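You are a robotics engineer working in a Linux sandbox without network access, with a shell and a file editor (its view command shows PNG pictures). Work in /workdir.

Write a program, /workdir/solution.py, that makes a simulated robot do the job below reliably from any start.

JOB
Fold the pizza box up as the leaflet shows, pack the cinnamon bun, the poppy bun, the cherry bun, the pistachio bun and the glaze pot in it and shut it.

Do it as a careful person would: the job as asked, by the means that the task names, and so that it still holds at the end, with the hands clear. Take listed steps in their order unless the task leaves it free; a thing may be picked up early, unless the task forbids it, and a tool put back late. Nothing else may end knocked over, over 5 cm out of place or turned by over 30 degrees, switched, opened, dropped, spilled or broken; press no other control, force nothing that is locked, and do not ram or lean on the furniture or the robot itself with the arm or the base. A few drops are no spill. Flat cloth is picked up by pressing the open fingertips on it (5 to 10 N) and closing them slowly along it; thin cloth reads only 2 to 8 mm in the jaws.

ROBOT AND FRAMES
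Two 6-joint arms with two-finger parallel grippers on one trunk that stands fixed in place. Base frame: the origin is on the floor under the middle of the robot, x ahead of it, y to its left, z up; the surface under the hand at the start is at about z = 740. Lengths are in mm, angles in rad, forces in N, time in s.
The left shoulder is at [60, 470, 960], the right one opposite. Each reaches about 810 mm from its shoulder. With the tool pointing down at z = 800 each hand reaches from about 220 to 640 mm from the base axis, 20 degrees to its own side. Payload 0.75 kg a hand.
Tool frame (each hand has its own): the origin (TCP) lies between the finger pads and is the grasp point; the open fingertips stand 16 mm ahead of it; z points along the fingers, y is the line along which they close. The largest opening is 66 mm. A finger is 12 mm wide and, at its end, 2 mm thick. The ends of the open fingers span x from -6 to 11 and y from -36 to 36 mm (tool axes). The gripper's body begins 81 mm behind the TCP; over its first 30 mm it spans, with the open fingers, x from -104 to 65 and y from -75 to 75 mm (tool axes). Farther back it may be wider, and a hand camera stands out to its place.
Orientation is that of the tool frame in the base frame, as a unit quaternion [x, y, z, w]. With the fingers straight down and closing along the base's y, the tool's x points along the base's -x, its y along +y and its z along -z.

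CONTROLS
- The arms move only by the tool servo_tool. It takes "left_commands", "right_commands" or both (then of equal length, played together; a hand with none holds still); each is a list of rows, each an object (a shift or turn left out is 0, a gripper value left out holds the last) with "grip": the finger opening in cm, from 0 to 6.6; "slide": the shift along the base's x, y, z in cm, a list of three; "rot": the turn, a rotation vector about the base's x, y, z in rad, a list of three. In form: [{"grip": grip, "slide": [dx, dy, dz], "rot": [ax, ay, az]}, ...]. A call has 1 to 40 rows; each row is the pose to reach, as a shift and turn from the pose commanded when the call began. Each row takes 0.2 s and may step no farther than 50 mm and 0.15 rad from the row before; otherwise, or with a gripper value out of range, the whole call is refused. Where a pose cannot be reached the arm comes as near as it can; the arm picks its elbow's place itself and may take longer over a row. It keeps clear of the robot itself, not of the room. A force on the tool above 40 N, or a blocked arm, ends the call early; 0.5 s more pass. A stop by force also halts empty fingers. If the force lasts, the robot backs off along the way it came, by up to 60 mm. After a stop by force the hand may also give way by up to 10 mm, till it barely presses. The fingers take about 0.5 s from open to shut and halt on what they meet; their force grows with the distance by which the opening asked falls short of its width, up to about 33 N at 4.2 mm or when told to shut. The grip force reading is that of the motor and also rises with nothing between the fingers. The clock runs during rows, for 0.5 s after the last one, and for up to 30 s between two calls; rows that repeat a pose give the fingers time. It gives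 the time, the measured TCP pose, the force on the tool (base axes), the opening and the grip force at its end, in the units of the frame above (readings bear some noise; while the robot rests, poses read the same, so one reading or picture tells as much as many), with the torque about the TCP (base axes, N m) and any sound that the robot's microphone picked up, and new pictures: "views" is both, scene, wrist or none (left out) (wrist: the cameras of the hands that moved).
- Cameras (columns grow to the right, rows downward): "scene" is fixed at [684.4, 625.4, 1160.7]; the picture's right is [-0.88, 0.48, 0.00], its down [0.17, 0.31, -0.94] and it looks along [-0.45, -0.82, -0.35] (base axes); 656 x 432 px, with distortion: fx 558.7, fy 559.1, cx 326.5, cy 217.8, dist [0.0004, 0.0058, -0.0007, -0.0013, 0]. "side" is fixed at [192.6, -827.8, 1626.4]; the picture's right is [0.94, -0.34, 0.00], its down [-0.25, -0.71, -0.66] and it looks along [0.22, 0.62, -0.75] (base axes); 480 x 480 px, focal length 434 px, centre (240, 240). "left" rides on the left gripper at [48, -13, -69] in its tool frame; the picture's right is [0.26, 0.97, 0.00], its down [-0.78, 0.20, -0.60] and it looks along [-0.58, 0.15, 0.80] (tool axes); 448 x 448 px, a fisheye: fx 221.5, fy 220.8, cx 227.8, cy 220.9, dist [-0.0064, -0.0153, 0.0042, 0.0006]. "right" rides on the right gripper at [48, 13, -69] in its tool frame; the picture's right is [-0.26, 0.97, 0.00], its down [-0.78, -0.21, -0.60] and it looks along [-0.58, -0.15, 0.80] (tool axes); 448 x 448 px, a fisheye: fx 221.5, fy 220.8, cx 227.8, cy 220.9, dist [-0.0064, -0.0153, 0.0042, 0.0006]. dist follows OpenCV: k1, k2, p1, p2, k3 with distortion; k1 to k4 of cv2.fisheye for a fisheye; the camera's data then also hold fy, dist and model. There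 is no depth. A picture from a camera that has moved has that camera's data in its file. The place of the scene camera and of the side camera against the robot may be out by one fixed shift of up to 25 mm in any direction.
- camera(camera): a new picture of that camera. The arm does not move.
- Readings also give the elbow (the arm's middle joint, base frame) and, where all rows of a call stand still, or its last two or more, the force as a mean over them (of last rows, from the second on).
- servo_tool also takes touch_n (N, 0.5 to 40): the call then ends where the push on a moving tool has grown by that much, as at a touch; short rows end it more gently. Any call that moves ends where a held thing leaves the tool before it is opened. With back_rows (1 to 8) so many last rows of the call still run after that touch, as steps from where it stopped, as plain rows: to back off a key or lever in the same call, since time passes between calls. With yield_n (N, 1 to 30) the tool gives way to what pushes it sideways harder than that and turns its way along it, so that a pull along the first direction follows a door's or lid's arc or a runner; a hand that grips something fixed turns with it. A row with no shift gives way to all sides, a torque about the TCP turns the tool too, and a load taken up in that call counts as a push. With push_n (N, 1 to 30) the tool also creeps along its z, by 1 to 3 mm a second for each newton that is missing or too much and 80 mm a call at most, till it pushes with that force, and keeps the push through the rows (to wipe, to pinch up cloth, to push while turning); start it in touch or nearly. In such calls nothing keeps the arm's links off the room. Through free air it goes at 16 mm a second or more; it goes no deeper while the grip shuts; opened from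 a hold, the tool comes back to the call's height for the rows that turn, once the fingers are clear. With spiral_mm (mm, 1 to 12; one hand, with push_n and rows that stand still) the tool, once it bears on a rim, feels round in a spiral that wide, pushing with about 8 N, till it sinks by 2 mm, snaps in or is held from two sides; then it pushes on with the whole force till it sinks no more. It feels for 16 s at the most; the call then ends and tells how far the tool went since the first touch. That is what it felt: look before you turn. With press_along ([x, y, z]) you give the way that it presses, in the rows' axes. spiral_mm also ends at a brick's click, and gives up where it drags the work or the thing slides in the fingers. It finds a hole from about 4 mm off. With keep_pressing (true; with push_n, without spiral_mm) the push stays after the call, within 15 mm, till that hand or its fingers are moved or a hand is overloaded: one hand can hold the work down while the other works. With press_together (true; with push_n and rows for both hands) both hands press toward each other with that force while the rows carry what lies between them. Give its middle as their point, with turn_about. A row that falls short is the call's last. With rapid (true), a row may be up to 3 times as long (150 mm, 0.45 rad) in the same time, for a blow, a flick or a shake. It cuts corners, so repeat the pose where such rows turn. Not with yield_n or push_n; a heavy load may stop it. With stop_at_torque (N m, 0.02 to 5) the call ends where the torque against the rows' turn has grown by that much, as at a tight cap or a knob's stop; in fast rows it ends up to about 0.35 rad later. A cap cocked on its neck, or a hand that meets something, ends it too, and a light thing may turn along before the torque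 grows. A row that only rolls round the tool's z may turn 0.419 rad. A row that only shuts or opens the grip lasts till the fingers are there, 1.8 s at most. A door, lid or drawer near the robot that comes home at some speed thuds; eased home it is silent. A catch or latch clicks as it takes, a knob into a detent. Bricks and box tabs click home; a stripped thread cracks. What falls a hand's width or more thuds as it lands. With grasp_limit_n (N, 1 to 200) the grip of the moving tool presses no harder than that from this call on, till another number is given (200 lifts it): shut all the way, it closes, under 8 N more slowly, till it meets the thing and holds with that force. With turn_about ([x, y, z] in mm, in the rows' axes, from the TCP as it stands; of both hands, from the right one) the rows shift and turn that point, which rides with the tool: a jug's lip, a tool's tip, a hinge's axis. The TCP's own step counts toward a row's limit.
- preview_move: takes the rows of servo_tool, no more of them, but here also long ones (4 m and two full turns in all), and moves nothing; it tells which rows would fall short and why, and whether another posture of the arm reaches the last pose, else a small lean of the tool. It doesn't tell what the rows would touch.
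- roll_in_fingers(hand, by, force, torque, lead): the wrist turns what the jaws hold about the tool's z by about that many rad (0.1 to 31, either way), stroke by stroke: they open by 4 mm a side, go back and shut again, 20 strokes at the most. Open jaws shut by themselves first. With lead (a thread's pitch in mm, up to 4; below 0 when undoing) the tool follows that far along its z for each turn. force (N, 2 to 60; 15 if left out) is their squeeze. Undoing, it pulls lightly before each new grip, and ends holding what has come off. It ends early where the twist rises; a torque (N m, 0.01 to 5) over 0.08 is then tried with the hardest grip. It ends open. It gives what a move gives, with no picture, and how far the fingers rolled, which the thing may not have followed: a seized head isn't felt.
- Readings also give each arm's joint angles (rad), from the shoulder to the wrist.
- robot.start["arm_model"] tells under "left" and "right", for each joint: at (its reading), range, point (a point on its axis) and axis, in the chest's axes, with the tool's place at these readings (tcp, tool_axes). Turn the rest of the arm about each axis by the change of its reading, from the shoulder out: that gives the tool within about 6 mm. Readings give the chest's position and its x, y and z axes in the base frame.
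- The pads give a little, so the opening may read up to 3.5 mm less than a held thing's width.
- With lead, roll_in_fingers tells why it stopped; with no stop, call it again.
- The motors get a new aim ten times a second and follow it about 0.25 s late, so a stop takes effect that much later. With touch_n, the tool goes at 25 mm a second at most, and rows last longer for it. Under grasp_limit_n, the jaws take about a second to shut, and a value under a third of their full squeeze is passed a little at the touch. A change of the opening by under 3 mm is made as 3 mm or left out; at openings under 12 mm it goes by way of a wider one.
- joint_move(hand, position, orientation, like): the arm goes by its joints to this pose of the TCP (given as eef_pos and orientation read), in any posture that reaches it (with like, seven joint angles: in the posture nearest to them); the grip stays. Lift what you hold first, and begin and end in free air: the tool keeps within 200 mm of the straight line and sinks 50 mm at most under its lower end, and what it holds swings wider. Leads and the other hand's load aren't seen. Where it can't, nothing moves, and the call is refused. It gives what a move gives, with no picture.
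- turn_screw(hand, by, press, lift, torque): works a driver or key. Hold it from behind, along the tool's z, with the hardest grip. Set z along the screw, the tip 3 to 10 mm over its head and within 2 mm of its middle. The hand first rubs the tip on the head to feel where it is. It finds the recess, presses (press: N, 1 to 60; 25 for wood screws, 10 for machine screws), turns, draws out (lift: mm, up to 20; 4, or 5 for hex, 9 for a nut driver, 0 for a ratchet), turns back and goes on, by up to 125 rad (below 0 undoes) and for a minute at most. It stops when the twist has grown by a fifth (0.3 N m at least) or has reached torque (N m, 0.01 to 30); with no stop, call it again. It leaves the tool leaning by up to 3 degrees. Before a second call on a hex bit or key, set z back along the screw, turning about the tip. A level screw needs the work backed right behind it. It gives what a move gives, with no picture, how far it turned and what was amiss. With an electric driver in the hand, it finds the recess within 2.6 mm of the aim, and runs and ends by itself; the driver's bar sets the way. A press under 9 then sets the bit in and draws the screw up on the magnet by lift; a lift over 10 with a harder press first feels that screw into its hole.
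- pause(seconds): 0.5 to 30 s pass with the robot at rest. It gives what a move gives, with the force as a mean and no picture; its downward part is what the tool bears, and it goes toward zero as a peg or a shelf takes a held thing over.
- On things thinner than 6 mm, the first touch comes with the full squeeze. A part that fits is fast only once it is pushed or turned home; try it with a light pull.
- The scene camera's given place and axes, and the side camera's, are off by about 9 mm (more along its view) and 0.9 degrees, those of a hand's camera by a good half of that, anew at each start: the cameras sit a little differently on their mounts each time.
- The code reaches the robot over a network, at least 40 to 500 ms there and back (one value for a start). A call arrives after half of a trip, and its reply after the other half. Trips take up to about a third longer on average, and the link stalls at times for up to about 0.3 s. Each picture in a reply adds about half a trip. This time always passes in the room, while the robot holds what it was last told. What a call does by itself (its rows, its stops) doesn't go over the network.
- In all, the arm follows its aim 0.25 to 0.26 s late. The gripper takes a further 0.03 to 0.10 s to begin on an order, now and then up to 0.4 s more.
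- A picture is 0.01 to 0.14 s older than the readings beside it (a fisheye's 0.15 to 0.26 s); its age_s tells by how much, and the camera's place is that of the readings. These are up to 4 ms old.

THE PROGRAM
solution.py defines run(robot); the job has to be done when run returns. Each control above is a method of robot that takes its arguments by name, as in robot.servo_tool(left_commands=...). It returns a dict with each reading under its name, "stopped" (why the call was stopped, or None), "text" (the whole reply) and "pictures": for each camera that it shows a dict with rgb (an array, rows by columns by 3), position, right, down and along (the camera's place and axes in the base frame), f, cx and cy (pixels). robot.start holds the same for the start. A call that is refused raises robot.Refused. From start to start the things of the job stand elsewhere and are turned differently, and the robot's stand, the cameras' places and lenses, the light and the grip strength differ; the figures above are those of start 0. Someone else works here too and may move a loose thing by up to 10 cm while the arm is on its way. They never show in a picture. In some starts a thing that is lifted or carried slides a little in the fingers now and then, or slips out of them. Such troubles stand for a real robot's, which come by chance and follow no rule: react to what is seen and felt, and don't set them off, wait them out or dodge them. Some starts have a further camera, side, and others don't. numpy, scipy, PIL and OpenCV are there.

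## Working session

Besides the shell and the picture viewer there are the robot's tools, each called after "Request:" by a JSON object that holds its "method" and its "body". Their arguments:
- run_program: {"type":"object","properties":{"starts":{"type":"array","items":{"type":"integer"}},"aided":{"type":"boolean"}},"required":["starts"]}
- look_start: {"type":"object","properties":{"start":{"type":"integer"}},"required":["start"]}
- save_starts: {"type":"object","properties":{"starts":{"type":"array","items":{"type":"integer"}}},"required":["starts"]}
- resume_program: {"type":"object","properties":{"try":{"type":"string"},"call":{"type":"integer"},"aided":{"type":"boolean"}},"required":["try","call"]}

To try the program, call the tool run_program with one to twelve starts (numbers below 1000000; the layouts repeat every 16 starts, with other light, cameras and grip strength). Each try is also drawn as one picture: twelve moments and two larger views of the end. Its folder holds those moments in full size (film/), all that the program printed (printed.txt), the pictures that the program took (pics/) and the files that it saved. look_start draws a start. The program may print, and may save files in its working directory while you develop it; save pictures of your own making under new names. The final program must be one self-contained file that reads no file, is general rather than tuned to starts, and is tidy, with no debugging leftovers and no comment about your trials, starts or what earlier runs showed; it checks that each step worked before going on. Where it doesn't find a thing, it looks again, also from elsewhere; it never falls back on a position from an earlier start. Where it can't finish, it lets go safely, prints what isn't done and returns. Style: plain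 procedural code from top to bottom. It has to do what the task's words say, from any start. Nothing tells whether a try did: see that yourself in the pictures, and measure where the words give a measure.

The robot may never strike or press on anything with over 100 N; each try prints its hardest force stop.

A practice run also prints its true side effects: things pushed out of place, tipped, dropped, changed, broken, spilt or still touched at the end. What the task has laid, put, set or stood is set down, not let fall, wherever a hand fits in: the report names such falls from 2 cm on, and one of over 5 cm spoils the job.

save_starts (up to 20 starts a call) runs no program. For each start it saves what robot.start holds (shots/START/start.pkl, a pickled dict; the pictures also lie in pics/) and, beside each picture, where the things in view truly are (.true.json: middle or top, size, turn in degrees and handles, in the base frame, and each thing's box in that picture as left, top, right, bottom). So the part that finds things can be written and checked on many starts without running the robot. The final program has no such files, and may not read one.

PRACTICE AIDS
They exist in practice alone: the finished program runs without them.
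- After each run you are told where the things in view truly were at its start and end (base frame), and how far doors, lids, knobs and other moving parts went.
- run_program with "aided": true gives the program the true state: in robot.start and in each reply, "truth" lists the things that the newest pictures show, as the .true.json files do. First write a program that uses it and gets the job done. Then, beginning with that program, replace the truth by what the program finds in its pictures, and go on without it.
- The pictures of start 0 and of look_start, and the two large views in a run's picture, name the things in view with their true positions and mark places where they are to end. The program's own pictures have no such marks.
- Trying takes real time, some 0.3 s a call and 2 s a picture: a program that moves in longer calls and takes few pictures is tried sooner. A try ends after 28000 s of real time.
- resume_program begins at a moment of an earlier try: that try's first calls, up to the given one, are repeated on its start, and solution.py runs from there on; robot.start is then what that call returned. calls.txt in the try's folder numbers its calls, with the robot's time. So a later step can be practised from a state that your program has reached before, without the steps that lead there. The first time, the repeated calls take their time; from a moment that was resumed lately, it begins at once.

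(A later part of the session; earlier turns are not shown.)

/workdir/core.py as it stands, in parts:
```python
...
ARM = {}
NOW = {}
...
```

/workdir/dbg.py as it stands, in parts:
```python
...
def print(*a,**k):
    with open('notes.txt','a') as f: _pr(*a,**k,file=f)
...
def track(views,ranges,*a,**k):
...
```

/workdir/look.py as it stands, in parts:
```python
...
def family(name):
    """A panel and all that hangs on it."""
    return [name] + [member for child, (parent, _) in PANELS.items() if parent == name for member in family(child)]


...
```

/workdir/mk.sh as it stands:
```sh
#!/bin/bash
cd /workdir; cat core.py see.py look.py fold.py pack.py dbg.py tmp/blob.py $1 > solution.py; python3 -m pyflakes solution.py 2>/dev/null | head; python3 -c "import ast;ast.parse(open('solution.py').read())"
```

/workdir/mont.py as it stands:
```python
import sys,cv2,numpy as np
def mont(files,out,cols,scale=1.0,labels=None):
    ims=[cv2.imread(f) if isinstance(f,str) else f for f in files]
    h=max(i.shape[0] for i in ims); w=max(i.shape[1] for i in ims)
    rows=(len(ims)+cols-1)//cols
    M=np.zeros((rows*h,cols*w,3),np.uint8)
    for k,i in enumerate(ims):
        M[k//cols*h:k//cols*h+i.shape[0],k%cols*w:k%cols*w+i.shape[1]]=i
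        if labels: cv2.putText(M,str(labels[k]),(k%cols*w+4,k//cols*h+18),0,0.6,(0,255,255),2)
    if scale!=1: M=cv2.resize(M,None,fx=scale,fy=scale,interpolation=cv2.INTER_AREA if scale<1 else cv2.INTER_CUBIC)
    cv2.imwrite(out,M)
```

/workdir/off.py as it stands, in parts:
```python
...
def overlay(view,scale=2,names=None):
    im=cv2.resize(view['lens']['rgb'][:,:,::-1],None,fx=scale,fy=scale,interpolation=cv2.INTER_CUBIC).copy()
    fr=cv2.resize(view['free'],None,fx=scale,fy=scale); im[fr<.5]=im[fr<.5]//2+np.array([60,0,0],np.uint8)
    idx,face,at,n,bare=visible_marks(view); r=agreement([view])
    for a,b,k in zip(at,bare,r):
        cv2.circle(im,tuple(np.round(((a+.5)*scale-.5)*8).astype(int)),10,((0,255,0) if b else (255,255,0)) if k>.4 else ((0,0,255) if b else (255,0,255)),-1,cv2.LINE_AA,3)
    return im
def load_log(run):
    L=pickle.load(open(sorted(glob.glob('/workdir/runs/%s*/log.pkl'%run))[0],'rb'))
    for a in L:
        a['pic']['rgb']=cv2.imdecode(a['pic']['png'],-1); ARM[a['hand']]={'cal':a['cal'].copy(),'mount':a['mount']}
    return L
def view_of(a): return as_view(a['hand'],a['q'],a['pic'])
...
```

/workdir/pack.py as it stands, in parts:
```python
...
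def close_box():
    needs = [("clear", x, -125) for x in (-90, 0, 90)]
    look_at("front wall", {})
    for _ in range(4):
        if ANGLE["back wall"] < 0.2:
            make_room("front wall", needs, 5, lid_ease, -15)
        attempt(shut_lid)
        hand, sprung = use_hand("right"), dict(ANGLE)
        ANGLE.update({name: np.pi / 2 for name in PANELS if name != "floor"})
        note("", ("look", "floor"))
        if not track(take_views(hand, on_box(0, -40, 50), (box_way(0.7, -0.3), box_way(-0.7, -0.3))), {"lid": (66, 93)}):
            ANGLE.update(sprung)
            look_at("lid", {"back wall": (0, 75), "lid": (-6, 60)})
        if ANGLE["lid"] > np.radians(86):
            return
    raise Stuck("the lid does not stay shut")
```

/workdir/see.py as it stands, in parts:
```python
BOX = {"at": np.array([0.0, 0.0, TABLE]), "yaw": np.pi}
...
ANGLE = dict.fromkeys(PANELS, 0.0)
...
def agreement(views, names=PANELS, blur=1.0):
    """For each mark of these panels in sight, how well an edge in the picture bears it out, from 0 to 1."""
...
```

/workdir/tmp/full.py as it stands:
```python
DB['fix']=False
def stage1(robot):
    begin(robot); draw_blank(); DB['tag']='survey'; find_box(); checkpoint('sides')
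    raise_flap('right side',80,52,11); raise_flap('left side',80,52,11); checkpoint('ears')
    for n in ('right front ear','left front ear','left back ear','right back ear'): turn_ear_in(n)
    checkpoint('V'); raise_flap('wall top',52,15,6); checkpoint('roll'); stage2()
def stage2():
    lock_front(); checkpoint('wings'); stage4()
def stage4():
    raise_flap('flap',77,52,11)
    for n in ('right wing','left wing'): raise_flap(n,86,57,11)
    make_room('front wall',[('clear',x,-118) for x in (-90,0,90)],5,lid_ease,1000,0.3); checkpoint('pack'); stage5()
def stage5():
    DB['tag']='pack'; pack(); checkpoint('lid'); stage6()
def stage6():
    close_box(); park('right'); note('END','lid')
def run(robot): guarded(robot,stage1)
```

View /workdir/runs/073_start19/film.png

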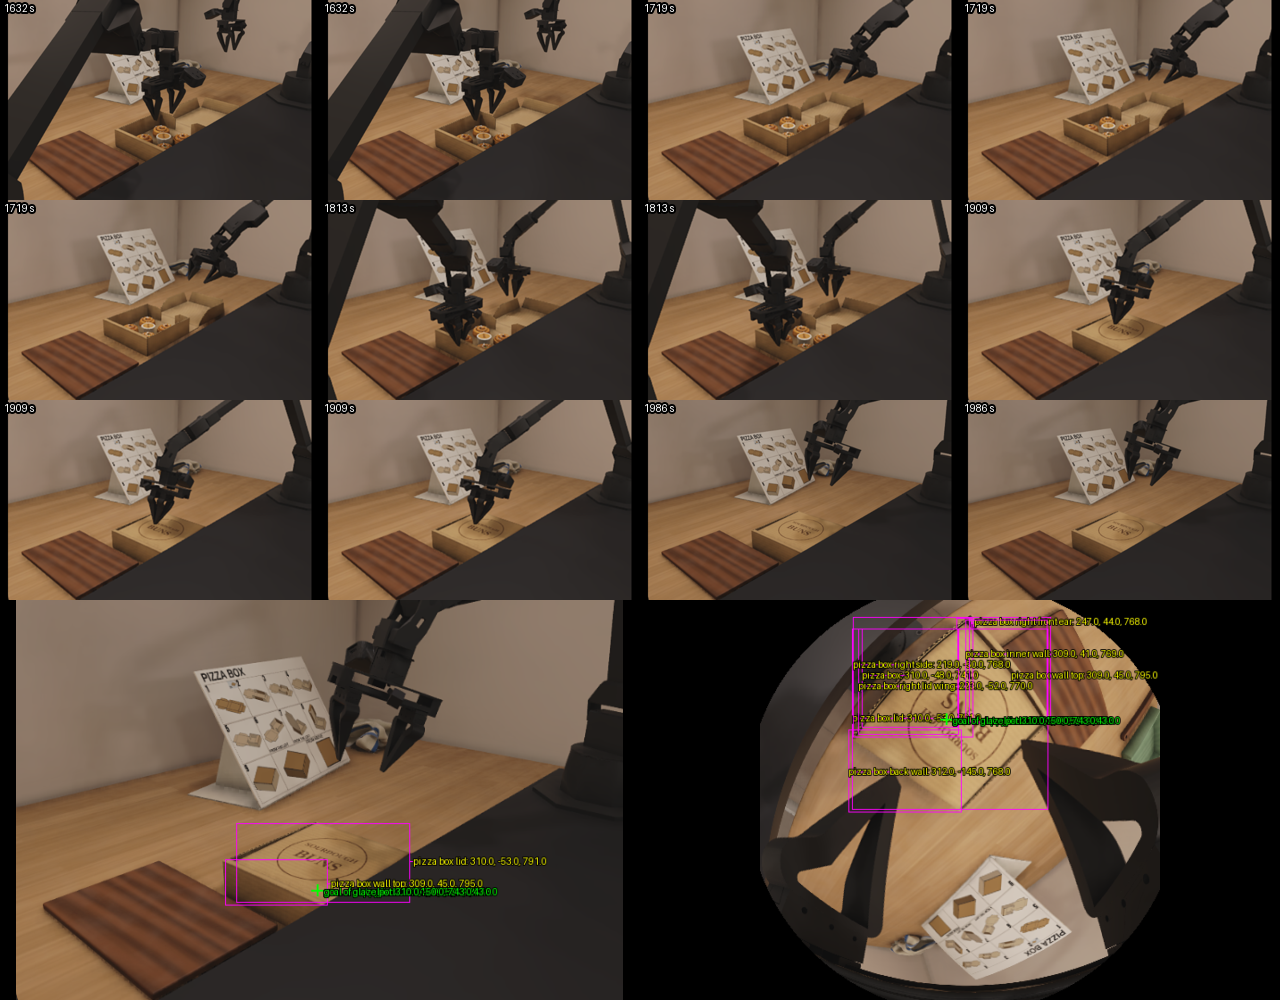

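```bash
cd /workdir && cat tmp/lg.py off.py; python3 tmp/lg.py 073 150 170 2 1
```

```text
# lg.py run first last cols [overlay] : montage of logged pictures by call number
exec(open('/workdir/off.py').read())
L=load_log(sys.argv[1]); a,b=int(sys.argv[2]),int(sys.argv[3]); S=[x for x in L if a<=x['call']<=b]
ims=[]
for i,x in enumerate(S):
    v=view_of(x); ARM[x['hand']]['cal']=x['cal']
    if len(sys.argv)>5:
        k=L.index(x); n=next((y for y in L[k+1:] if y['tag']!=x['tag'] or y['box'][1]!=x['box'][1]),L[-1])
        BOX.update(at=n['box'][0],yaw=n['box'][1]); ANGLE.update(n['angle']); ims.append(overlay(v,1))
    else: ims.append(x['pic']['rgb'][:,:,::-1])
mont(ims,'tmp/a.png',int(sys.argv[4]),labels=[x['call'] for x in S])
# offline helpers
import sys,pickle,time,glob,json; sys.path.insert(0,"/workdir")
exec(open('/workdir/core.py').read()); exec(open('/workdir/see.py').read()); exec(open('/workdir/look.py').read())
from mont import mont
np.set_printoptions(precision=1,suppress=True,linewidth=200)
def debug(*a,**k): print(*a,**k)
draw_blank()
def mount_of(h,pos,quat,pic):
    R=Rotation.from_quat(quat).as_matrix(); u,s,v=np.linalg.svd(np.column_stack([pic['right'],pic['down'],pic['along']]))
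    return R.T@u@v, R.T@(np.array(pic['position'])-pos)-TIP*UP
def overlay(view,scale=2,names=None):
    im=cv2.resize(view['lens']['rgb'][:,:,::-1],None,fx=scale,fy=scale,interpolation=cv2.INTER_CUBIC).copy()
    fr=cv2.resize(view['free'],None,fx=scale,fy=scale); im[fr<.5]=im[fr<.5]//2+np.array([60,0,0],np.uint8)
    idx,face,at,n,bare=visible_marks(view); r=agreement([view])
    for a,b,k in zip(at,bare,r):
        cv2.circle(im,tuple(np.round(((a+.5)*scale-.5)*8).astype(int)),10,((0,255,0) if b else (255,255,0)) if k>.4 else ((0,0,255) if b else (255,0,255)),-1,cv2.LINE_AA,3)
    return im
def load_log(run):
    L=pickle.load(open(sorted(glob.glob('/workdir/runs/%s*/log.pkl'%run))[0],'rb'))
    for a in L:
        a['pic']['rgb']=cv2.imdecode(a['pic']['png'],-1); ARM[a['hand']]={'cal':a['cal'].copy(),'mount':a['mount']}
    return L
def view_of(a): return as_view(a['hand'],a['q'],a['pic'])
def alias(n):
    n=n[10:]
    return 'flap' if 'flap' in n else n.replace('lid wing','wing')
def true_box(T,fresh=None):
    b=T['pizza box']; c=complex(*b['centre'][:2]); r=np.exp(1j*np.radians(b['yaw']))*9000
    for k,v in {'right side':91.5,'left side':-91.5,'front wall':-96.5j,'back wall':96.5j}.items():
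        if 'pizza box '+k in T and (fresh is None or 'pizza box '+k in fresh): r+=(complex(*T['pizza box '+k]['pivot'][:2])-c)*np.conj(v)
    return np.array([c.real,c.imag,TABLE]),np.angle(r)%(2*np.pi)
def chart_im():
    im=np.dstack([np.clip(CHART['inside']*2+60*(CHART['inside']>0),0,255),np.clip(CHART['clear']*2,0,255)*(CHART['inside']>0),255*(CHART['clear']<0)]).astype(np.uint8).copy()
    for p in mark_points(np.arange(len(BLANK['panel'])),np.zeros(len(BLANK['panel']))): cv2.circle(im,tuple(((p-GROUND[0,0])[:2]/4).astype(int)),0,(0,0,0))
    return imTraceback (most recent call last):
  File "/workdir/tmp/lg.py", line 8, in <module>
    k=L.index(x); n=next((y for y in L[k+1:] if y['tag']!=x['tag'] or y['box'][1]!=x['box'][1]),L[-1])
ValueError: The truth value of an array with more than one element is ambiguous. Use a.any() or a.all()
```

View /workdir/tmp/a.png

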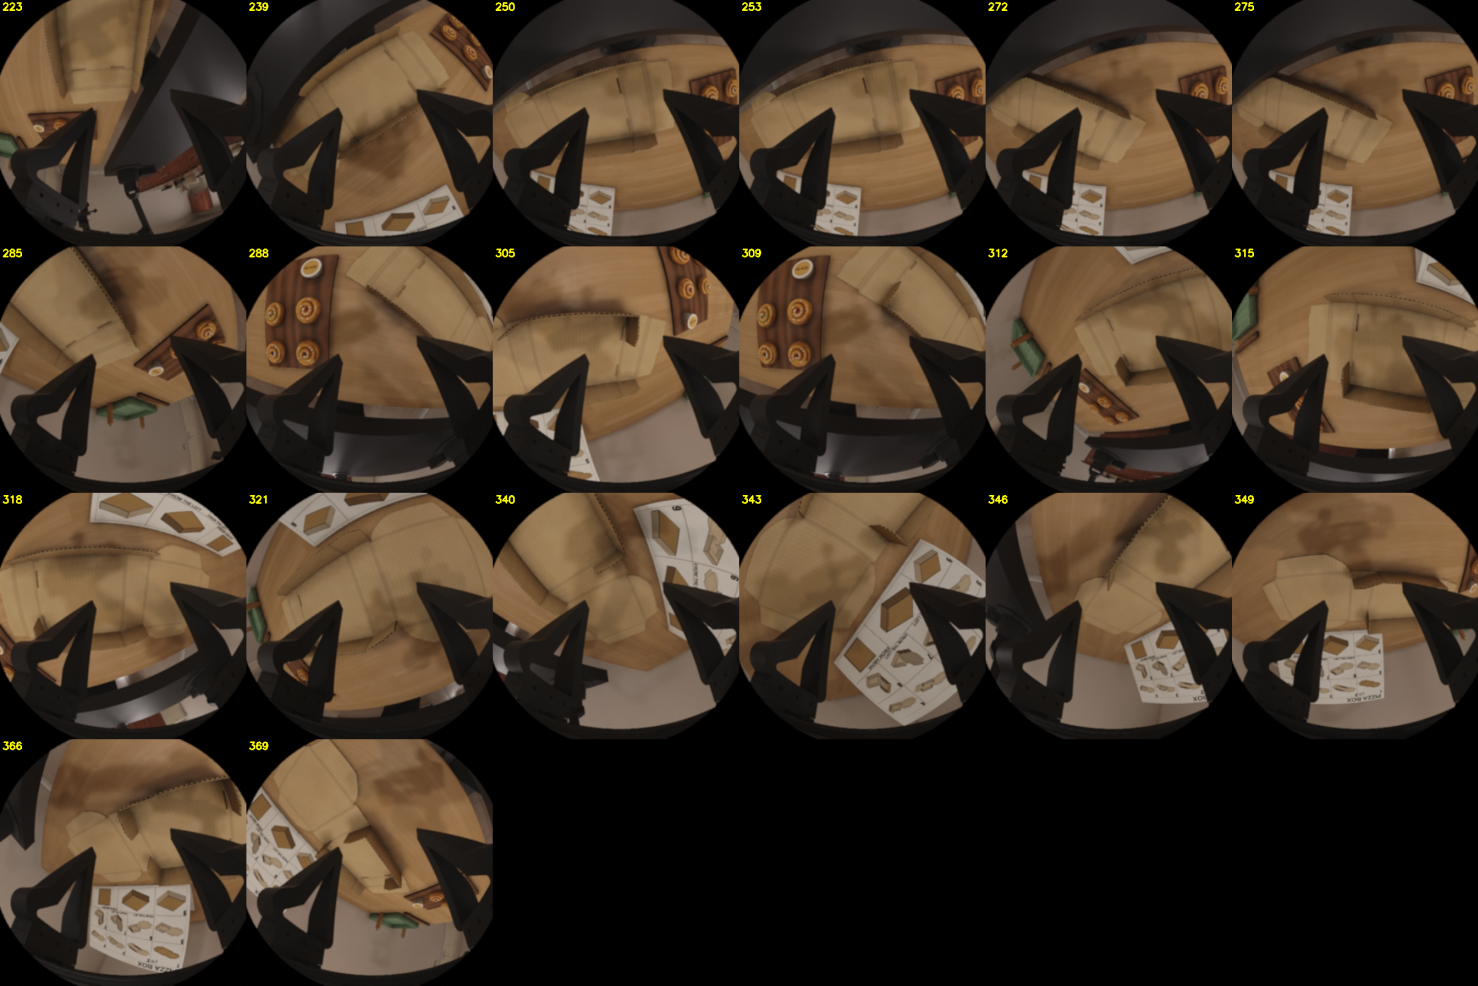

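```bash
cd /workdir && sed -i 's/k=L.index(x);/k=[i for i,y in enumerate(L) if y is x][0];/; s/overlay(v,1))/overlay(v,int(sys.argv[5])))/' tmp/lg.py && python3 -c "
exec(open('/workdir/off.py').read())
print([(x['call'],x['tag']) for x in load_log('073')])"; python3 tmp/lg.py 073 140 152 2 2
```

```text
[(4, 'right wing'), (7, 'right wing'), (18, 'right wing'), (21, 'right wing'), (35, 'right wing'), (38, 'right wing'), (41, 'left wing'), (44, 'left wing'), (56, 'left wing'), (59, 'left wing'), (70, 'front wall'), (73, 'front wall'), (77, 'front wall'), (80, 'front wall'), (96, 'lid'), (99, 'lid'), (118, 'floor'), (121, 'floor'), (132, 'floor'), (135, 'floor'), (147, 'floor'), (150, 'floor'), (159, 'floor'), (162, 'floor')]
```

View /workdir/tmp/a.png

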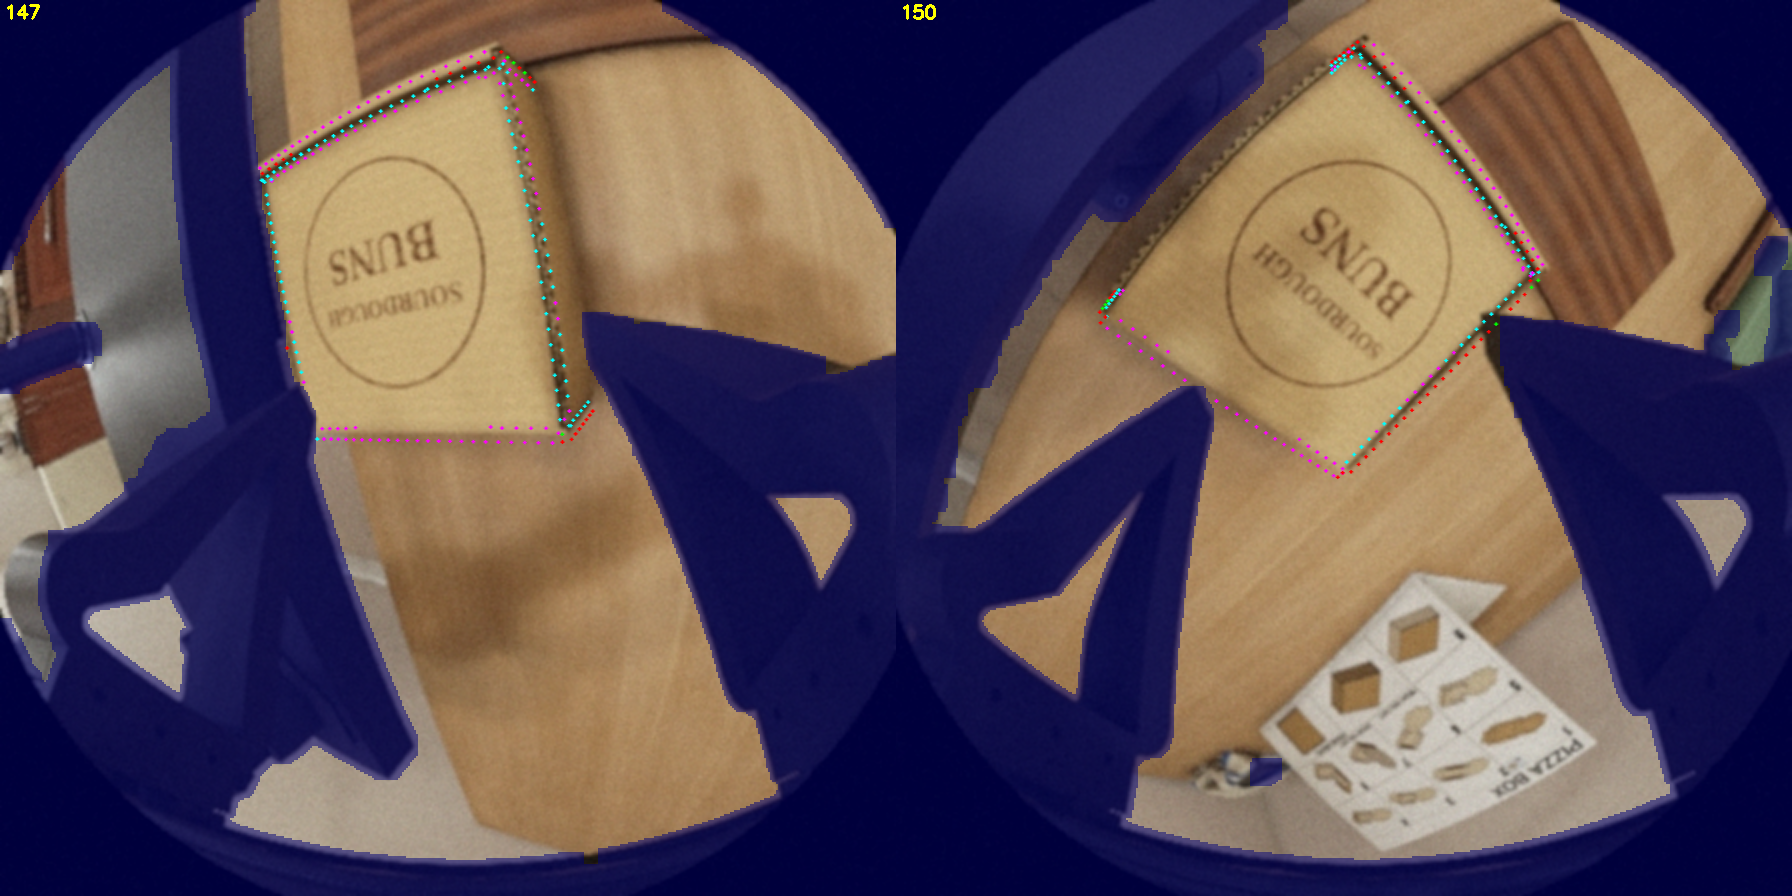

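```bash
cd /workdir && cat > tmp/t12.py <<'E'
exec(open('/workdir/off.py').read())
L=load_log('073')
for calls in ((118,121),(147,150),(96,99)):
    S=[x for x in L if x['call'] in calls]; V=[view_of(x) for x in S]; x=S[-1]
    ARM['right']['cal']=x['cal']; BOX.update(at=x['box'][0].copy(),yaw=x['box'][1]); ANGLE.update(x['angle']); NOW['usual fit']=.48
    ranges=x['ranges']
    ok=track(V,ranges); print(ok,NOW['fit'],BOX,{k:round(np.degrees(v)) for k,v in ANGLE.items()})
    if calls[0]>100:
        for a in range(78,97,2):
            ANGLE['lid']=np.radians(a); r=agreement(V,family('lid'),1.5); print(a,len(r),'%.1f'%(r-.3).sum(),'all %.2f'%agreement(V).mean(),end=' | ')
        print()
    if calls[0]==147:
        track(V,ranges); cv2.imwrite('tmp/a.png',np.hstack([overlay(v,3)[:900,300:1200] for v in V]))
E
python3 tmp/t12.py
```

```text
True (np.float64(1.342078381650696), 1) {'at': array([302.7, -48.8, 740. ]), 'yaw': np.float64(3.1568485583167973)} {'floor': 0, 'front wall': 87, 'wall top': 91, 'inner wall': 90, 'back wall': 93, 'lid': 86, 'flap': 90, 'right side': 87, 'right front ear': 91, 'right back ear': 90, 'right wing': 90, 'left side': 96, 'left front ear': 90, 'left back ear': 89, 'left wing': 89}
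78 172 37.9 all 0.48 | 80 175 32.9 all 0.48 | 82 176 32.1 all 0.48 | 84 183 71.2 all 0.59 | 86 199 88.1 all 0.62 | 88 200 46.1 all 0.52 | 90 198 9.7 all 0.46 | 92 198 -1.0 all 0.44 | 94 197 -4.1 all 0.43 | 96 196 -2.1 all 0.43 | 
True (np.float64(1.2840708045162512), 1) {'at': array([303. , -48.4, 740. ]), 'yaw': np.float64(3.161673292795779)} {'floor': 0, 'front wall': 87, 'wall top': 91, 'inner wall': 90, 'back wall': 94, 'lid': 85, 'flap': 90, 'right side': 92, 'right front ear': 90, 'right back ear': 89, 'right wing': 90, 'left side': 95, 'left front ear': 90, 'left back ear': 89, 'left wing': 90}
78 179 38.3 all 0.47 | 80 182 28.7 all 0.47 | 82 185 43.6 all 0.50 | 84 195 77.2 all 0.58 | 86 204 82.4 all 0.58 | 88 204 33.0 all 0.48 | 90 200 3.4 all 0.44 | 92 201 -4.4 all 0.42 | 94 201 -5.8 all 0.41 | 96 202 -5.1 all 0.41 | 
True (np.float64(0.9199227580592229), 2) {'at': array([298.6, -48.7, 740. ]), 'yaw': np.float64(3.1596420079494445)} {'floor': 0, 'front wall': 98, 'wall top': 97, 'inner wall': 86, 'back wall': 16, 'lid': 8, 'flap': 85, 'right side': 91, 'right front ear': 90, 'right back ear': 81, 'right wing': 89, 'left side': 91, 'left front ear': 91, 'left back ear': 82, 'left wing': 88}
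```

View /workdir/tmp/a.png

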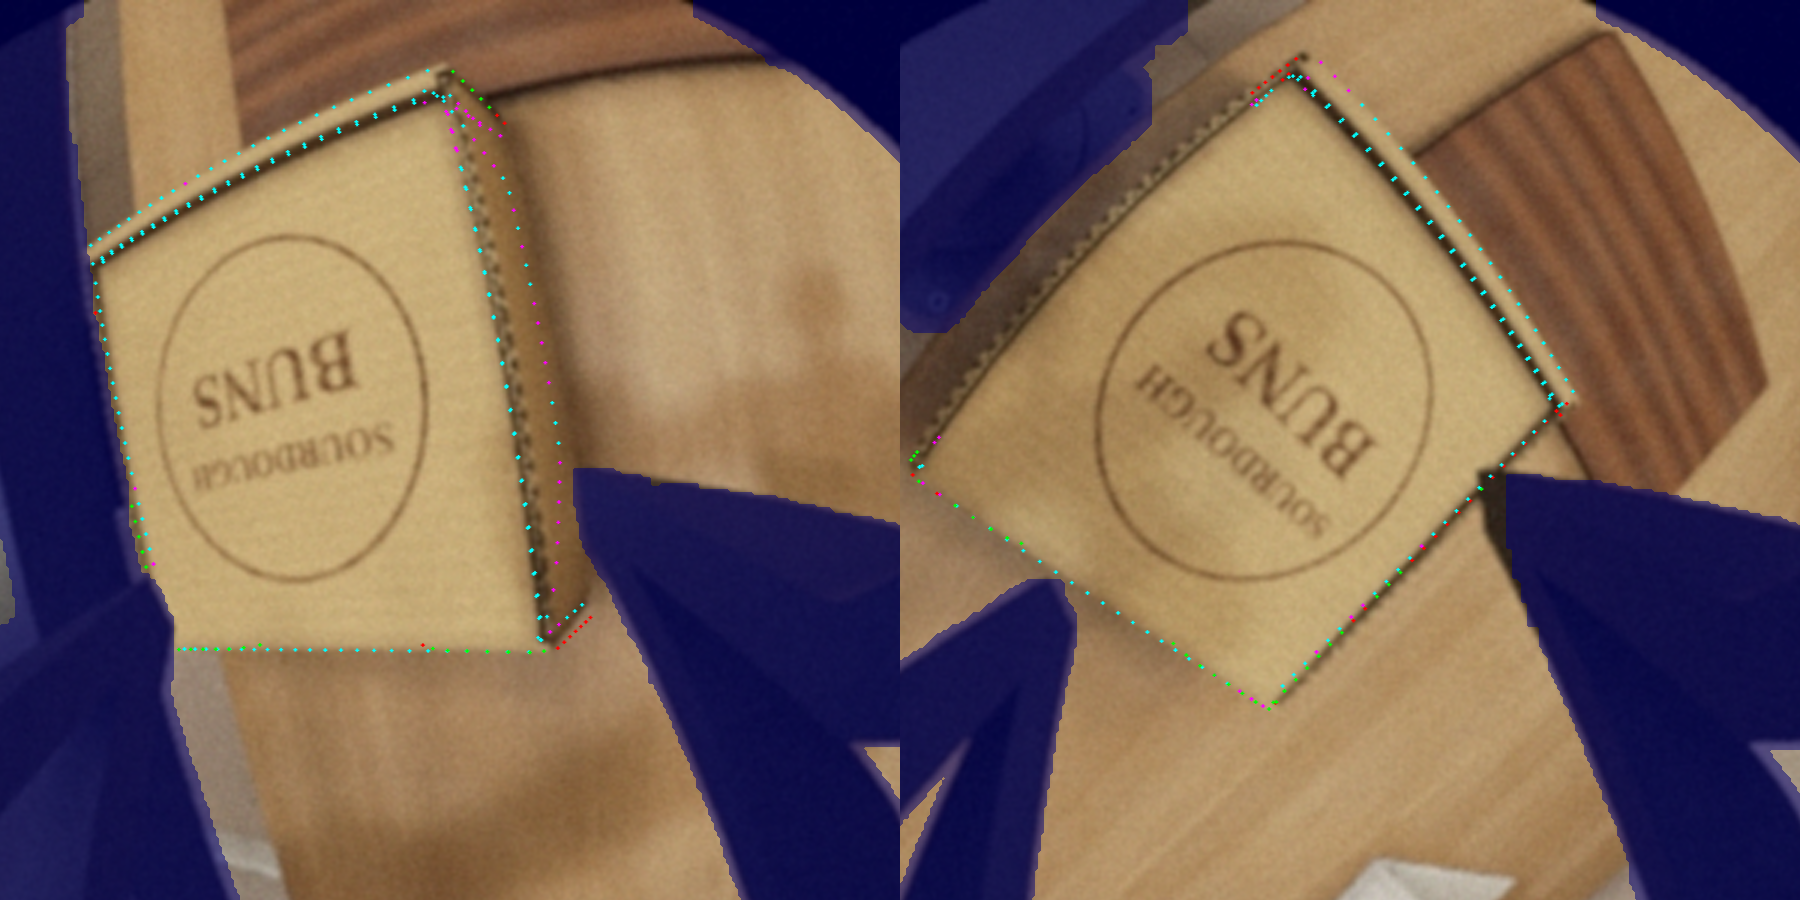

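```bash
cd /workdir && python3 - <<'E'
s=open('pack.py').read()
s=s.replace('''        if ANGLE["lid"] > np.radians(86):
''','''        if ANGLE["back wall"] + ANGLE["lid"] > np.radians(176):
''')
open('pack.py','w').write(s)
E
cp tmp/full.py tmp/r.py; echo > tmp/blob.py; ./mk.sh tmp/r.py
```

```text
(no output)
```

Request:
{"method": "run_program", "body": {"starts": [96,97,101,107], "aided": true}}

```text
start 96: the program ran to its end; ended at 173 s after 64 calls; force stops 0; side effects: none; picture: runs/074_start96/film.png
truly, at the start (base frame, mm): pizza box middle [431.0, -176.0, 741.0], turned -175.0 degrees; cinnamon bun middle [328.0, 72.0, 762.0]; pizza box inside top [431.0, -178.0, 743.0], turned -175.0 degrees; poppy bun middle [294.0, 156.0, 762.0]; cherry bun middle [412.0, 106.0, 762.0]; pistachio bun middle [377.0, 189.0, 762.0]; glaze pot middle [495.0, 140.0, 764.0], turned -68.0 degrees; pizza box right side middle [313.0, -187.0, 741.0], turned to 0.0 degrees (shut 90.0, open 0.0); pizza box front wall middle [419.0, -54.0, 741.0], turned to -0.0 degrees (shut 90.0, open 0.0); pizza box right front ear middle [302.0, -65.0, 741.0], turned to -0.0 degrees (shut 90.0, open 0.0); pizza box wall top middle [416.0, -24.0, 741.0], turned to -0.0 degrees (shut 90.0, open 0.0); pizza box back wall middle [442.0, -299.0, 741.0], turned to -0.0 degrees (shut 90.0, open 0.0); pizza box right back ear middle [325.0, -309.0, 741.0], turned to 0.0 degrees (shut 90.0, open 0.0); pizza box left side middle [548.0, -165.0, 741.0], turned to 0.0 degrees (shut 90.0, open 0.0); pizza box inner wall middle [414.0, 5.0, 741.0], turned to 0.0 degrees (shut 90.0, open 0.0); pizza box left front ear middle [537.0, -43.0, 741.0], turned to -0.0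 degrees (shut 90.0, open 0.0)
truly, at the end (base frame, mm): pizza box middle [431.0, -176.0, 741.0], turned -175.0 degrees; cinnamon bun middle [328.0, 72.0, 762.0]; pizza box inside top [431.0, -178.0, 743.0], turned -175.0 degrees; poppy bun middle [294.0, 156.0, 762.0]; cherry bun middle [412.0, 106.0, 762.0]; pistachio bun middle [377.0, 189.0, 762.0]; glaze pot middle [495.0, 140.0, 764.0], turned -68.0 degrees; pizza box right back ear middle [325.0, -309.0, 741.0], turned to 0.0 degrees (shut 90.0, open 0.0); pizza box back wall middle [442.0, -299.0, 741.0], turned to -0.0 degrees (shut 90.0, open 0.0); pizza box right side middle [313.0, -187.0, 741.0], turned to 0.0 degrees (shut 90.0, open 0.0); pizza box right lid wing middle [346.0, -430.0, 741.0], turned to 0.0 degrees (shut 90.0, open 0.0); pizza box lid middle [453.0, -417.0, 741.0], turned to 0.0 degrees (shut 90.0, open 0.0); pizza box left back ear middle [560.0, -287.0, 741.0], turned to 0.0 degrees (shut 90.0, open 0.0); pizza box right front ear middle [302.0, -65.0, 741.0], turned to -0.0 degrees (shut 90.0, open 0.0); pizza box left lid wing middle [561.0, -410.0, 741.0], turned to 0.0 degrees (shut 90.0, open 0.0); pizza box lid flap middle [464.0, -529.0, 741.0], turned to 0.0 degrees (shut 90.0, open 0.0)
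truly, parts that move: pizza box right side turns from 90 (shut) to 0 (open) degrees: 0 at the start, 0 to 0 on the way, 0 at the end; pizza box front wall turns from 90 (shut) to 0 (open) degrees: -0 at the start, -0 to -0 on the way, -0 at the end; pizza box right front ear turns from 90 (shut) to 0 (open) degrees: -0 at the start, -0 to -0 on the way, -0 at the end; pizza box wall top turns from 90 (shut) to 0 (open) degrees: -0 at the start, -0 to -0 on the way, -0 at the end; pizza box back wall turns from 90 (shut) to 0 (open) degrees: -0 at the start, -0 to -0 on the way, -0 at the end; pizza box right back ear turns from 90 (shut) to 0 (open) degrees: 0 at the start, 0 to 0 on the way, 0 at the end; pizza box left side turns from 90 (shut) to 0 (open) degrees: 0 at the start, 0 to 0 on the way, 0 at the end; pizza box inner wall turns from 90 (shut) to 0 (open) degrees: 0 at the start, 0 to 0 on the way, 0 at the end

start 97: the program ran to its end; ended at 117 s after 61 calls; force stops 0; side effects: none; picture: runs/074_start97/film.png
truly, at the start (base frame, mm): pizza box middle [346.0, -193.0, 741.0], turned 179.0 degrees; cinnamon bun middle [338.0, 108.0, 762.0]; pizza box inside top [346.0, -194.0, 743.0], turned 179.0 degrees; poppy bun middle [342.0, 198.0, 762.0]; cherry bun middle [428.0, 104.0, 762.0]; pistachio bun middle [432.0, 194.0, 762.0]; glaze pot middle [518.0, 100.0, 764.0], turned -92.0 degrees; dark serving board middle [430.0, 149.0, 745.0], turned -92.0 degrees; pizza box right front ear middle [231.0, -68.0, 741.0], turned to -0.0 degrees (shut 90.0, open 0.0); pizza box front wall middle [349.0, -69.0, 741.0], turned to -0.0 degrees (shut 90.0, open 0.0); pizza box wall top middle [349.0, -40.0, 741.0], turned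 to -0.0 degrees (shut 90.0, open 0.0); pizza box right side middle [228.0, -190.0, 741.0], turned to 0.0 degrees (shut 90.0, open 0.0); pizza box inner wall middle [350.0, -10.0, 741.0], turned to 0.0 degrees (shut 90.0, open 0.0); pizza box left front ear middle [467.0, -73.0, 741.0], turned to -0.0 degrees (shut 90.0, open 0.0); pizza box left side middle [464.0, -195.0, 741.0], turned to 0.0 degrees (shut 90.0, open 0.0); pizza box right back ear middle [226.0, -313.0, 741.0], turned to 0.0 degrees (shut 90.0, open 0.0)
truly, at the end (base frame, mm): pizza box middle [346.0, -193.0, 741.0], turned 179.0 degrees; cinnamon bun middle [338.0, 108.0, 762.0]; pizza box inside top [346.0, -194.0, 743.0], turned 179.0 degrees; poppy bun middle [342.0, 198.0, 762.0]; cherry bun middle [428.0, 104.0, 762.0]; pistachio bun middle [432.0, 194.0, 762.0]; glaze pot middle [518.0, 100.0, 764.0], turned -92.0 degrees; pizza box right back ear middle [226.0, -313.0, 741.0], turned to 0.0 degrees (shut 90.0, open 0.0); pizza box back wall middle [344.0, -316.0, 741.0], turned to -0.0 degrees (shut 90.0, open 0.0); pizza box right side middle [228.0, -190.0, 741.0], turned to 0.0 degrees (shut 90.0, open 0.0); pizza box right lid wing middle [233.0, -435.0, 741.0], turned to 0.0 degrees (shut 90.0, open 0.0); pizza box lid middle [341.0, -434.0, 741.0], turned to 0.0 degrees (shut 90.0, open 0.0); pizza box left back ear middle [462.0, -318.0, 741.0], turned to 0.0 degrees (shut 90.0, open 0.0); pizza box left lid wing middle [449.0, -440.0, 741.0], turned to 0.0 degrees (shut 90.0, open 0.0); pizza box left side middle [464.0, -195.0, 741.0], turned to 0.0 degrees (shut 90.0, open 0.0); pizza box right front ear middle [231.0, -68.0, 741.0], turned to -0.0 degrees (shut 90.0, open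 0.0)
truly, parts that move: pizza box right front ear turns from 90 (shut) to 0 (open) degrees: -0 at the start, -0 to -0 on the way, -0 at the end; pizza box front wall turns from 90 (shut) to 0 (open) degrees: -0 at the start, -0 to -0 on the way, -0 at the end; pizza box wall top turns from 90 (shut) to 0 (open) degrees: -0 at the start, -0 to -0 on the way, -0 at the end; pizza box right side turns from 90 (shut) to 0 (open) degrees: 0 at the start, 0 to 0 on the way, 0 at the end; pizza box inner wall turns from 90 (shut) to 0 (open) degrees: 0 at the start, 0 to 0 on the way, 0 at the end; pizza box left front ear turns from 90 (shut) to 0 (open) degrees: -0 at the start, -0 to -0 on the way, -0 at the end; pizza box left side turns from 90 (shut) to 0 (open) degrees: 0 at the start, 0 to 0 on the way, 0 at the end; pizza box right back ear turns from 90 (shut) to 0 (open) degrees: 0 at the start, 0 to 0 on the way, 0 at the end

start 101: the program ran to its end; ended at 183 s after 64 calls; force stops 0; side effects: none; picture: runs/074_start101/film.png
truly, at the start (base frame, mm): pizza box middle [448.0, -108.0, 741.0], turned -166.0 degrees; cinnamon bun middle [429.0, 176.0, 762.0]; pizza box inside top [448.0, -110.0, 743.0], turned -166.0 degrees; poppy bun middle [411.0, 264.0, 762.0]; cherry bun middle [517.0, 193.0, 762.0]; pistachio bun middle [499.0, 281.0, 762.0]; glaze pot middle [605.0, 212.0, 764.0], turned -78.0 degrees; dark serving board middle [508.0, 238.0, 745.0], turned -78.0 degrees; pizza box inner wall middle [404.0, 69.0, 741.0], turned to -0.0 degrees (shut 90.0, open 0.0); pizza box wall top middle [411.0, 40.0, 741.0], turned to -0.0 degrees (shut 90.0, open 0.0); pizza box front wall middle [418.0, 11.0, 741.0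], turned to -0.0 degrees (shut 90.0, open 0.0); pizza box right front ear middle [304.0, -18.0, 741.0], turned to -0.0 degrees (shut 90.0, open 0.0); pizza box right side middle [333.0, -137.0, 741.0], turned to -0.0 degrees (shut 90.0, open 0.0); pizza box left front ear middle [533.0, 39.0, 741.0], turned to -0.0 degrees (shut 90.0, open 0.0); pizza box right back ear middle [362.0, -256.0, 741.0], turned to 0.0 degrees (shut 90.0, open 0.0); pizza box back wall middle [477.0, -228.0, 741.0], turned to -0.0 degrees (shut 90.0, open 0.0)
truly, at the end (base frame, mm): pizza box middle [448.0, -108.0, 741.0], turned -166.0 degrees; cinnamon bun middle [429.0, 176.0, 762.0]; pizza box inside top [448.0, -110.0, 743.0], turned -166.0 degrees; poppy bun middle [411.0, 264.0, 762.0]; cherry bun middle [517.0, 193.0, 762.0]; pistachio bun middle [499.0, 281.0, 762.0]; glaze pot middle [605.0, 212.0, 764.0], turned -78.0 degrees; pizza box right back ear middle [362.0, -256.0, 741.0], turned to 0.0 degrees (shut 90.0, open 0.0); pizza box right lid wing middle [401.0, -372.0, 741.0], turned to 0.0 degrees (shut 90.0, open 0.0); pizza box right side middle [333.0, -137.0, 741.0], turned to -0.0 degrees (shut 90.0, open 0.0); pizza box back wall middle [477.0, -228.0, 741.0], turned to -0.0 degrees (shut 90.0, open 0.0); pizza box lid middle [505.0, -343.0, 741.0], turned to 0.0 degrees (shut 90.0, open 0.0); pizza box right front ear middle [304.0, -18.0, 741.0], turned to -0.0 degrees (shut 90.0, open 0.0); pizza box left back ear middle [592.0, -199.0, 741.0], turned to 0.0 degrees (shut 90.0, open 0.0); pizza box lid flap middle [532.0, -453.0, 741.0], turned to 0.0 degrees (shut 90.0, open 0.0); pizza box left lid wing middle [611.0, -320.0, 741.0], turned to 0.0 degrees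 (shut 90.0, open 0.0)
truly, parts that move: pizza box inner wall turns from 90 (shut) to 0 (open) degrees: -0 at the start, -0 to -0 on the way, -0 at the end; pizza box wall top turns from 90 (shut) to 0 (open) degrees: -0 at the start, -0 to -0 on the way, -0 at the end; pizza box front wall turns from 90 (shut) to 0 (open) degrees: -0 at the start, -0 to -0 on the way, -0 at the end; pizza box right front ear turns from 90 (shut) to 0 (open) degrees: -0 at the start, -0 to -0 on the way, -0 at the end; pizza box right side turns from 90 (shut) to 0 (open) degrees: -0 at the start, -0 to -0 on the way, -0 at the end; pizza box left front ear turns from 90 (shut) to 0 (open) degrees: -0 at the start, -0 to -0 on the way, -0 at the end; pizza box right back ear turns from 90 (shut) to 0 (open) degrees: 0 at the start, 0 to 0 on the way, 0 at the end; pizza box back wall turns from 90 (shut) to 0 (open) degrees: -0 at the start, -0 to -0 on the way, -0 at the end

start 107: the program ran to its end; ended at 140 s after 62 calls; force stops 0; side effects: none; picture: runs/074_start107/film.png
truly, at the start (base frame, mm): pizza box middle [360.0, -155.0, 741.0], turned -167.0 degrees; cinnamon bun middle [324.0, 124.0, 762.0]; pizza box inside top [361.0, -157.0, 743.0], turned -167.0 degrees; poppy bun middle [312.0, 213.0, 762.0]; cherry bun middle [414.0, 137.0, 762.0]; pistachio bun middle [400.0, 225.0, 762.0]; glaze pot middle [502.0, 150.0, 764.0], turned -82.0 degrees; dark serving board middle [407.0, 181.0, 745.0], turned -82.0 degrees; pizza box front wall middle [332.0, -35.0, 741.0], turned to -0.0 degrees (shut 90.0, open 0.0); pizza box wall top middle [325.0, -6.0, 741.0], turned to -0.0 degrees (shut 90.0, open 0.0); pizza box inner wall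 middle [319.0, 23.0, 741.0], turned to 0.0 degrees (shut 90.0, open 0.0); pizza box right front ear middle [217.0, -63.0, 741.0], turned to -0.0 degrees (shut 90.0, open 0.0); pizza box right side middle [245.0, -182.0, 741.0], turned to 0.0 degrees (shut 90.0, open 0.0); pizza box left front ear middle [447.0, -9.0, 741.0], turned to -0.0 degrees (shut 90.0, open 0.0); pizza box left side middle [475.0, -128.0, 741.0], turned to 0.0 degrees (shut 90.0, open 0.0); pizza box back wall middle [388.0, -275.0, 741.0], turned to -0.0 degrees (shut 90.0, open 0.0)
truly, at the end (base frame, mm): pizza box middle [360.0, -155.0, 741.0], turned -167.0 degrees; cinnamon bun middle [324.0, 124.0, 762.0]; pizza box inside top [361.0, -157.0, 743.0], turned -167.0 degrees; poppy bun middle [312.0, 213.0, 762.0]; cherry bun middle [414.0, 137.0, 762.0]; pistachio bun middle [400.0, 225.0, 762.0]; glaze pot middle [502.0, 150.0, 764.0], turned -82.0 degrees; pizza box right back ear middle [273.0, -301.0, 741.0], turned to 0.0 degrees (shut 90.0, open 0.0); pizza box right lid wing middle [311.0, -418.0, 741.0], turned to 0.0 degrees (shut 90.0, open 0.0); pizza box right side middle [245.0, -182.0, 741.0], turned to 0.0 degrees (shut 90.0, open 0.0); pizza box back wall middle [388.0, -275.0, 741.0], turned to -0.0 degrees (shut 90.0, open 0.0); pizza box lid middle [415.0, -390.0, 741.0], turned to 0.0 degrees (shut 90.0, open 0.0); pizza box right front ear middle [217.0, -63.0, 741.0], turned to -0.0 degrees (shut 90.0, open 0.0); pizza box left back ear middle [503.0, -248.0, 741.0], turned to 0.0 degrees (shut 90.0, open 0.0); pizza box lid flap middle [441.0, -501.0, 741.0], turned to 0.0 degrees (shut 90.0, open 0.0); pizza box left lid wing middle [521.0, -369.0, 741.0],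 turned to 0.0 degrees (shut 90.0, open 0.0)
truly, parts that move: pizza box front wall turns from 90 (shut) to 0 (open) degrees: -0 at the start, -0 to -0 on the way, -0 at the end; pizza box wall top turns from 90 (shut) to 0 (open) degrees: -0 at the start, -0 to -0 on the way, -0 at the end; pizza box inner wall turns from 90 (shut) to 0 (open) degrees: 0 at the start, 0 to 0 on the way, 0 at the end; pizza box right front ear turns from 90 (shut) to 0 (open) degrees: -0 at the start, -0 to -0 on the way, -0 at the end; pizza box right side turns from 90 (shut) to 0 (open) degrees: 0 at the start, 0 to 0 on the way, 0 at the end; pizza box left front ear turns from 90 (shut) to 0 (open) degrees: -0 at the start, -0 to -0 on the way, -0 at the end; pizza box left side turns from 90 (shut) to 0 (open) degrees: 0 at the start, 0 to 0 on the way, 0 at the end; pizza box back wall turns from 90 (shut) to 0 (open) degrees: -0 at the start, -0 to -0 on the way, -0 at the end
```

```bash
cd /workdir && cat runs/074_start96/notes.txt | tail -20
```

```text
44 41 43 40 42 36 41 43 42 43 45 45 42 
[95. 97. 97. 99. 99.] 
cal [-0.2 -0.3  0.4  2.1 -0.7  0.9] [ 0.3 -0.6 -0.1  1.2 -2.7  9.5] [ 0.3 -0.3  0.2] gauge [-1.5  4.1] 0.4 
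CP sides call 58 t=159 box 429,-171 y186 
|rs 0(0) f96/1 e0.2,-0.6,0.1 lution.py", line 980, in make_room
    at, yaw = best_place(needs, gap, ease, bool(walls), pull)
              ~~~~~~~~~~^^^^^^^^^^^^^^^^^^^^^^^^^^^^^^^^^^^^^
  File "solution.py", line 966, in best_place
    tried.append((rates[i, j] + 250 * min(ease() - 0.12, 0), i, j))
                                          ~~~~^^
  File "solution.py", line 1000, in <lambda>
    make_room(name, needs, 18, lambda: min(flap_hold(name, poses)[1] for poses in [pinch_poses(top)] + low * [bite_poses(0.84)]), enough)
                                                                                                       ~~~~^~~~~~~~~~~~~~~~~~~~
TypeError: can't multiply sequence by non-int of type 'numpy.bool'
```

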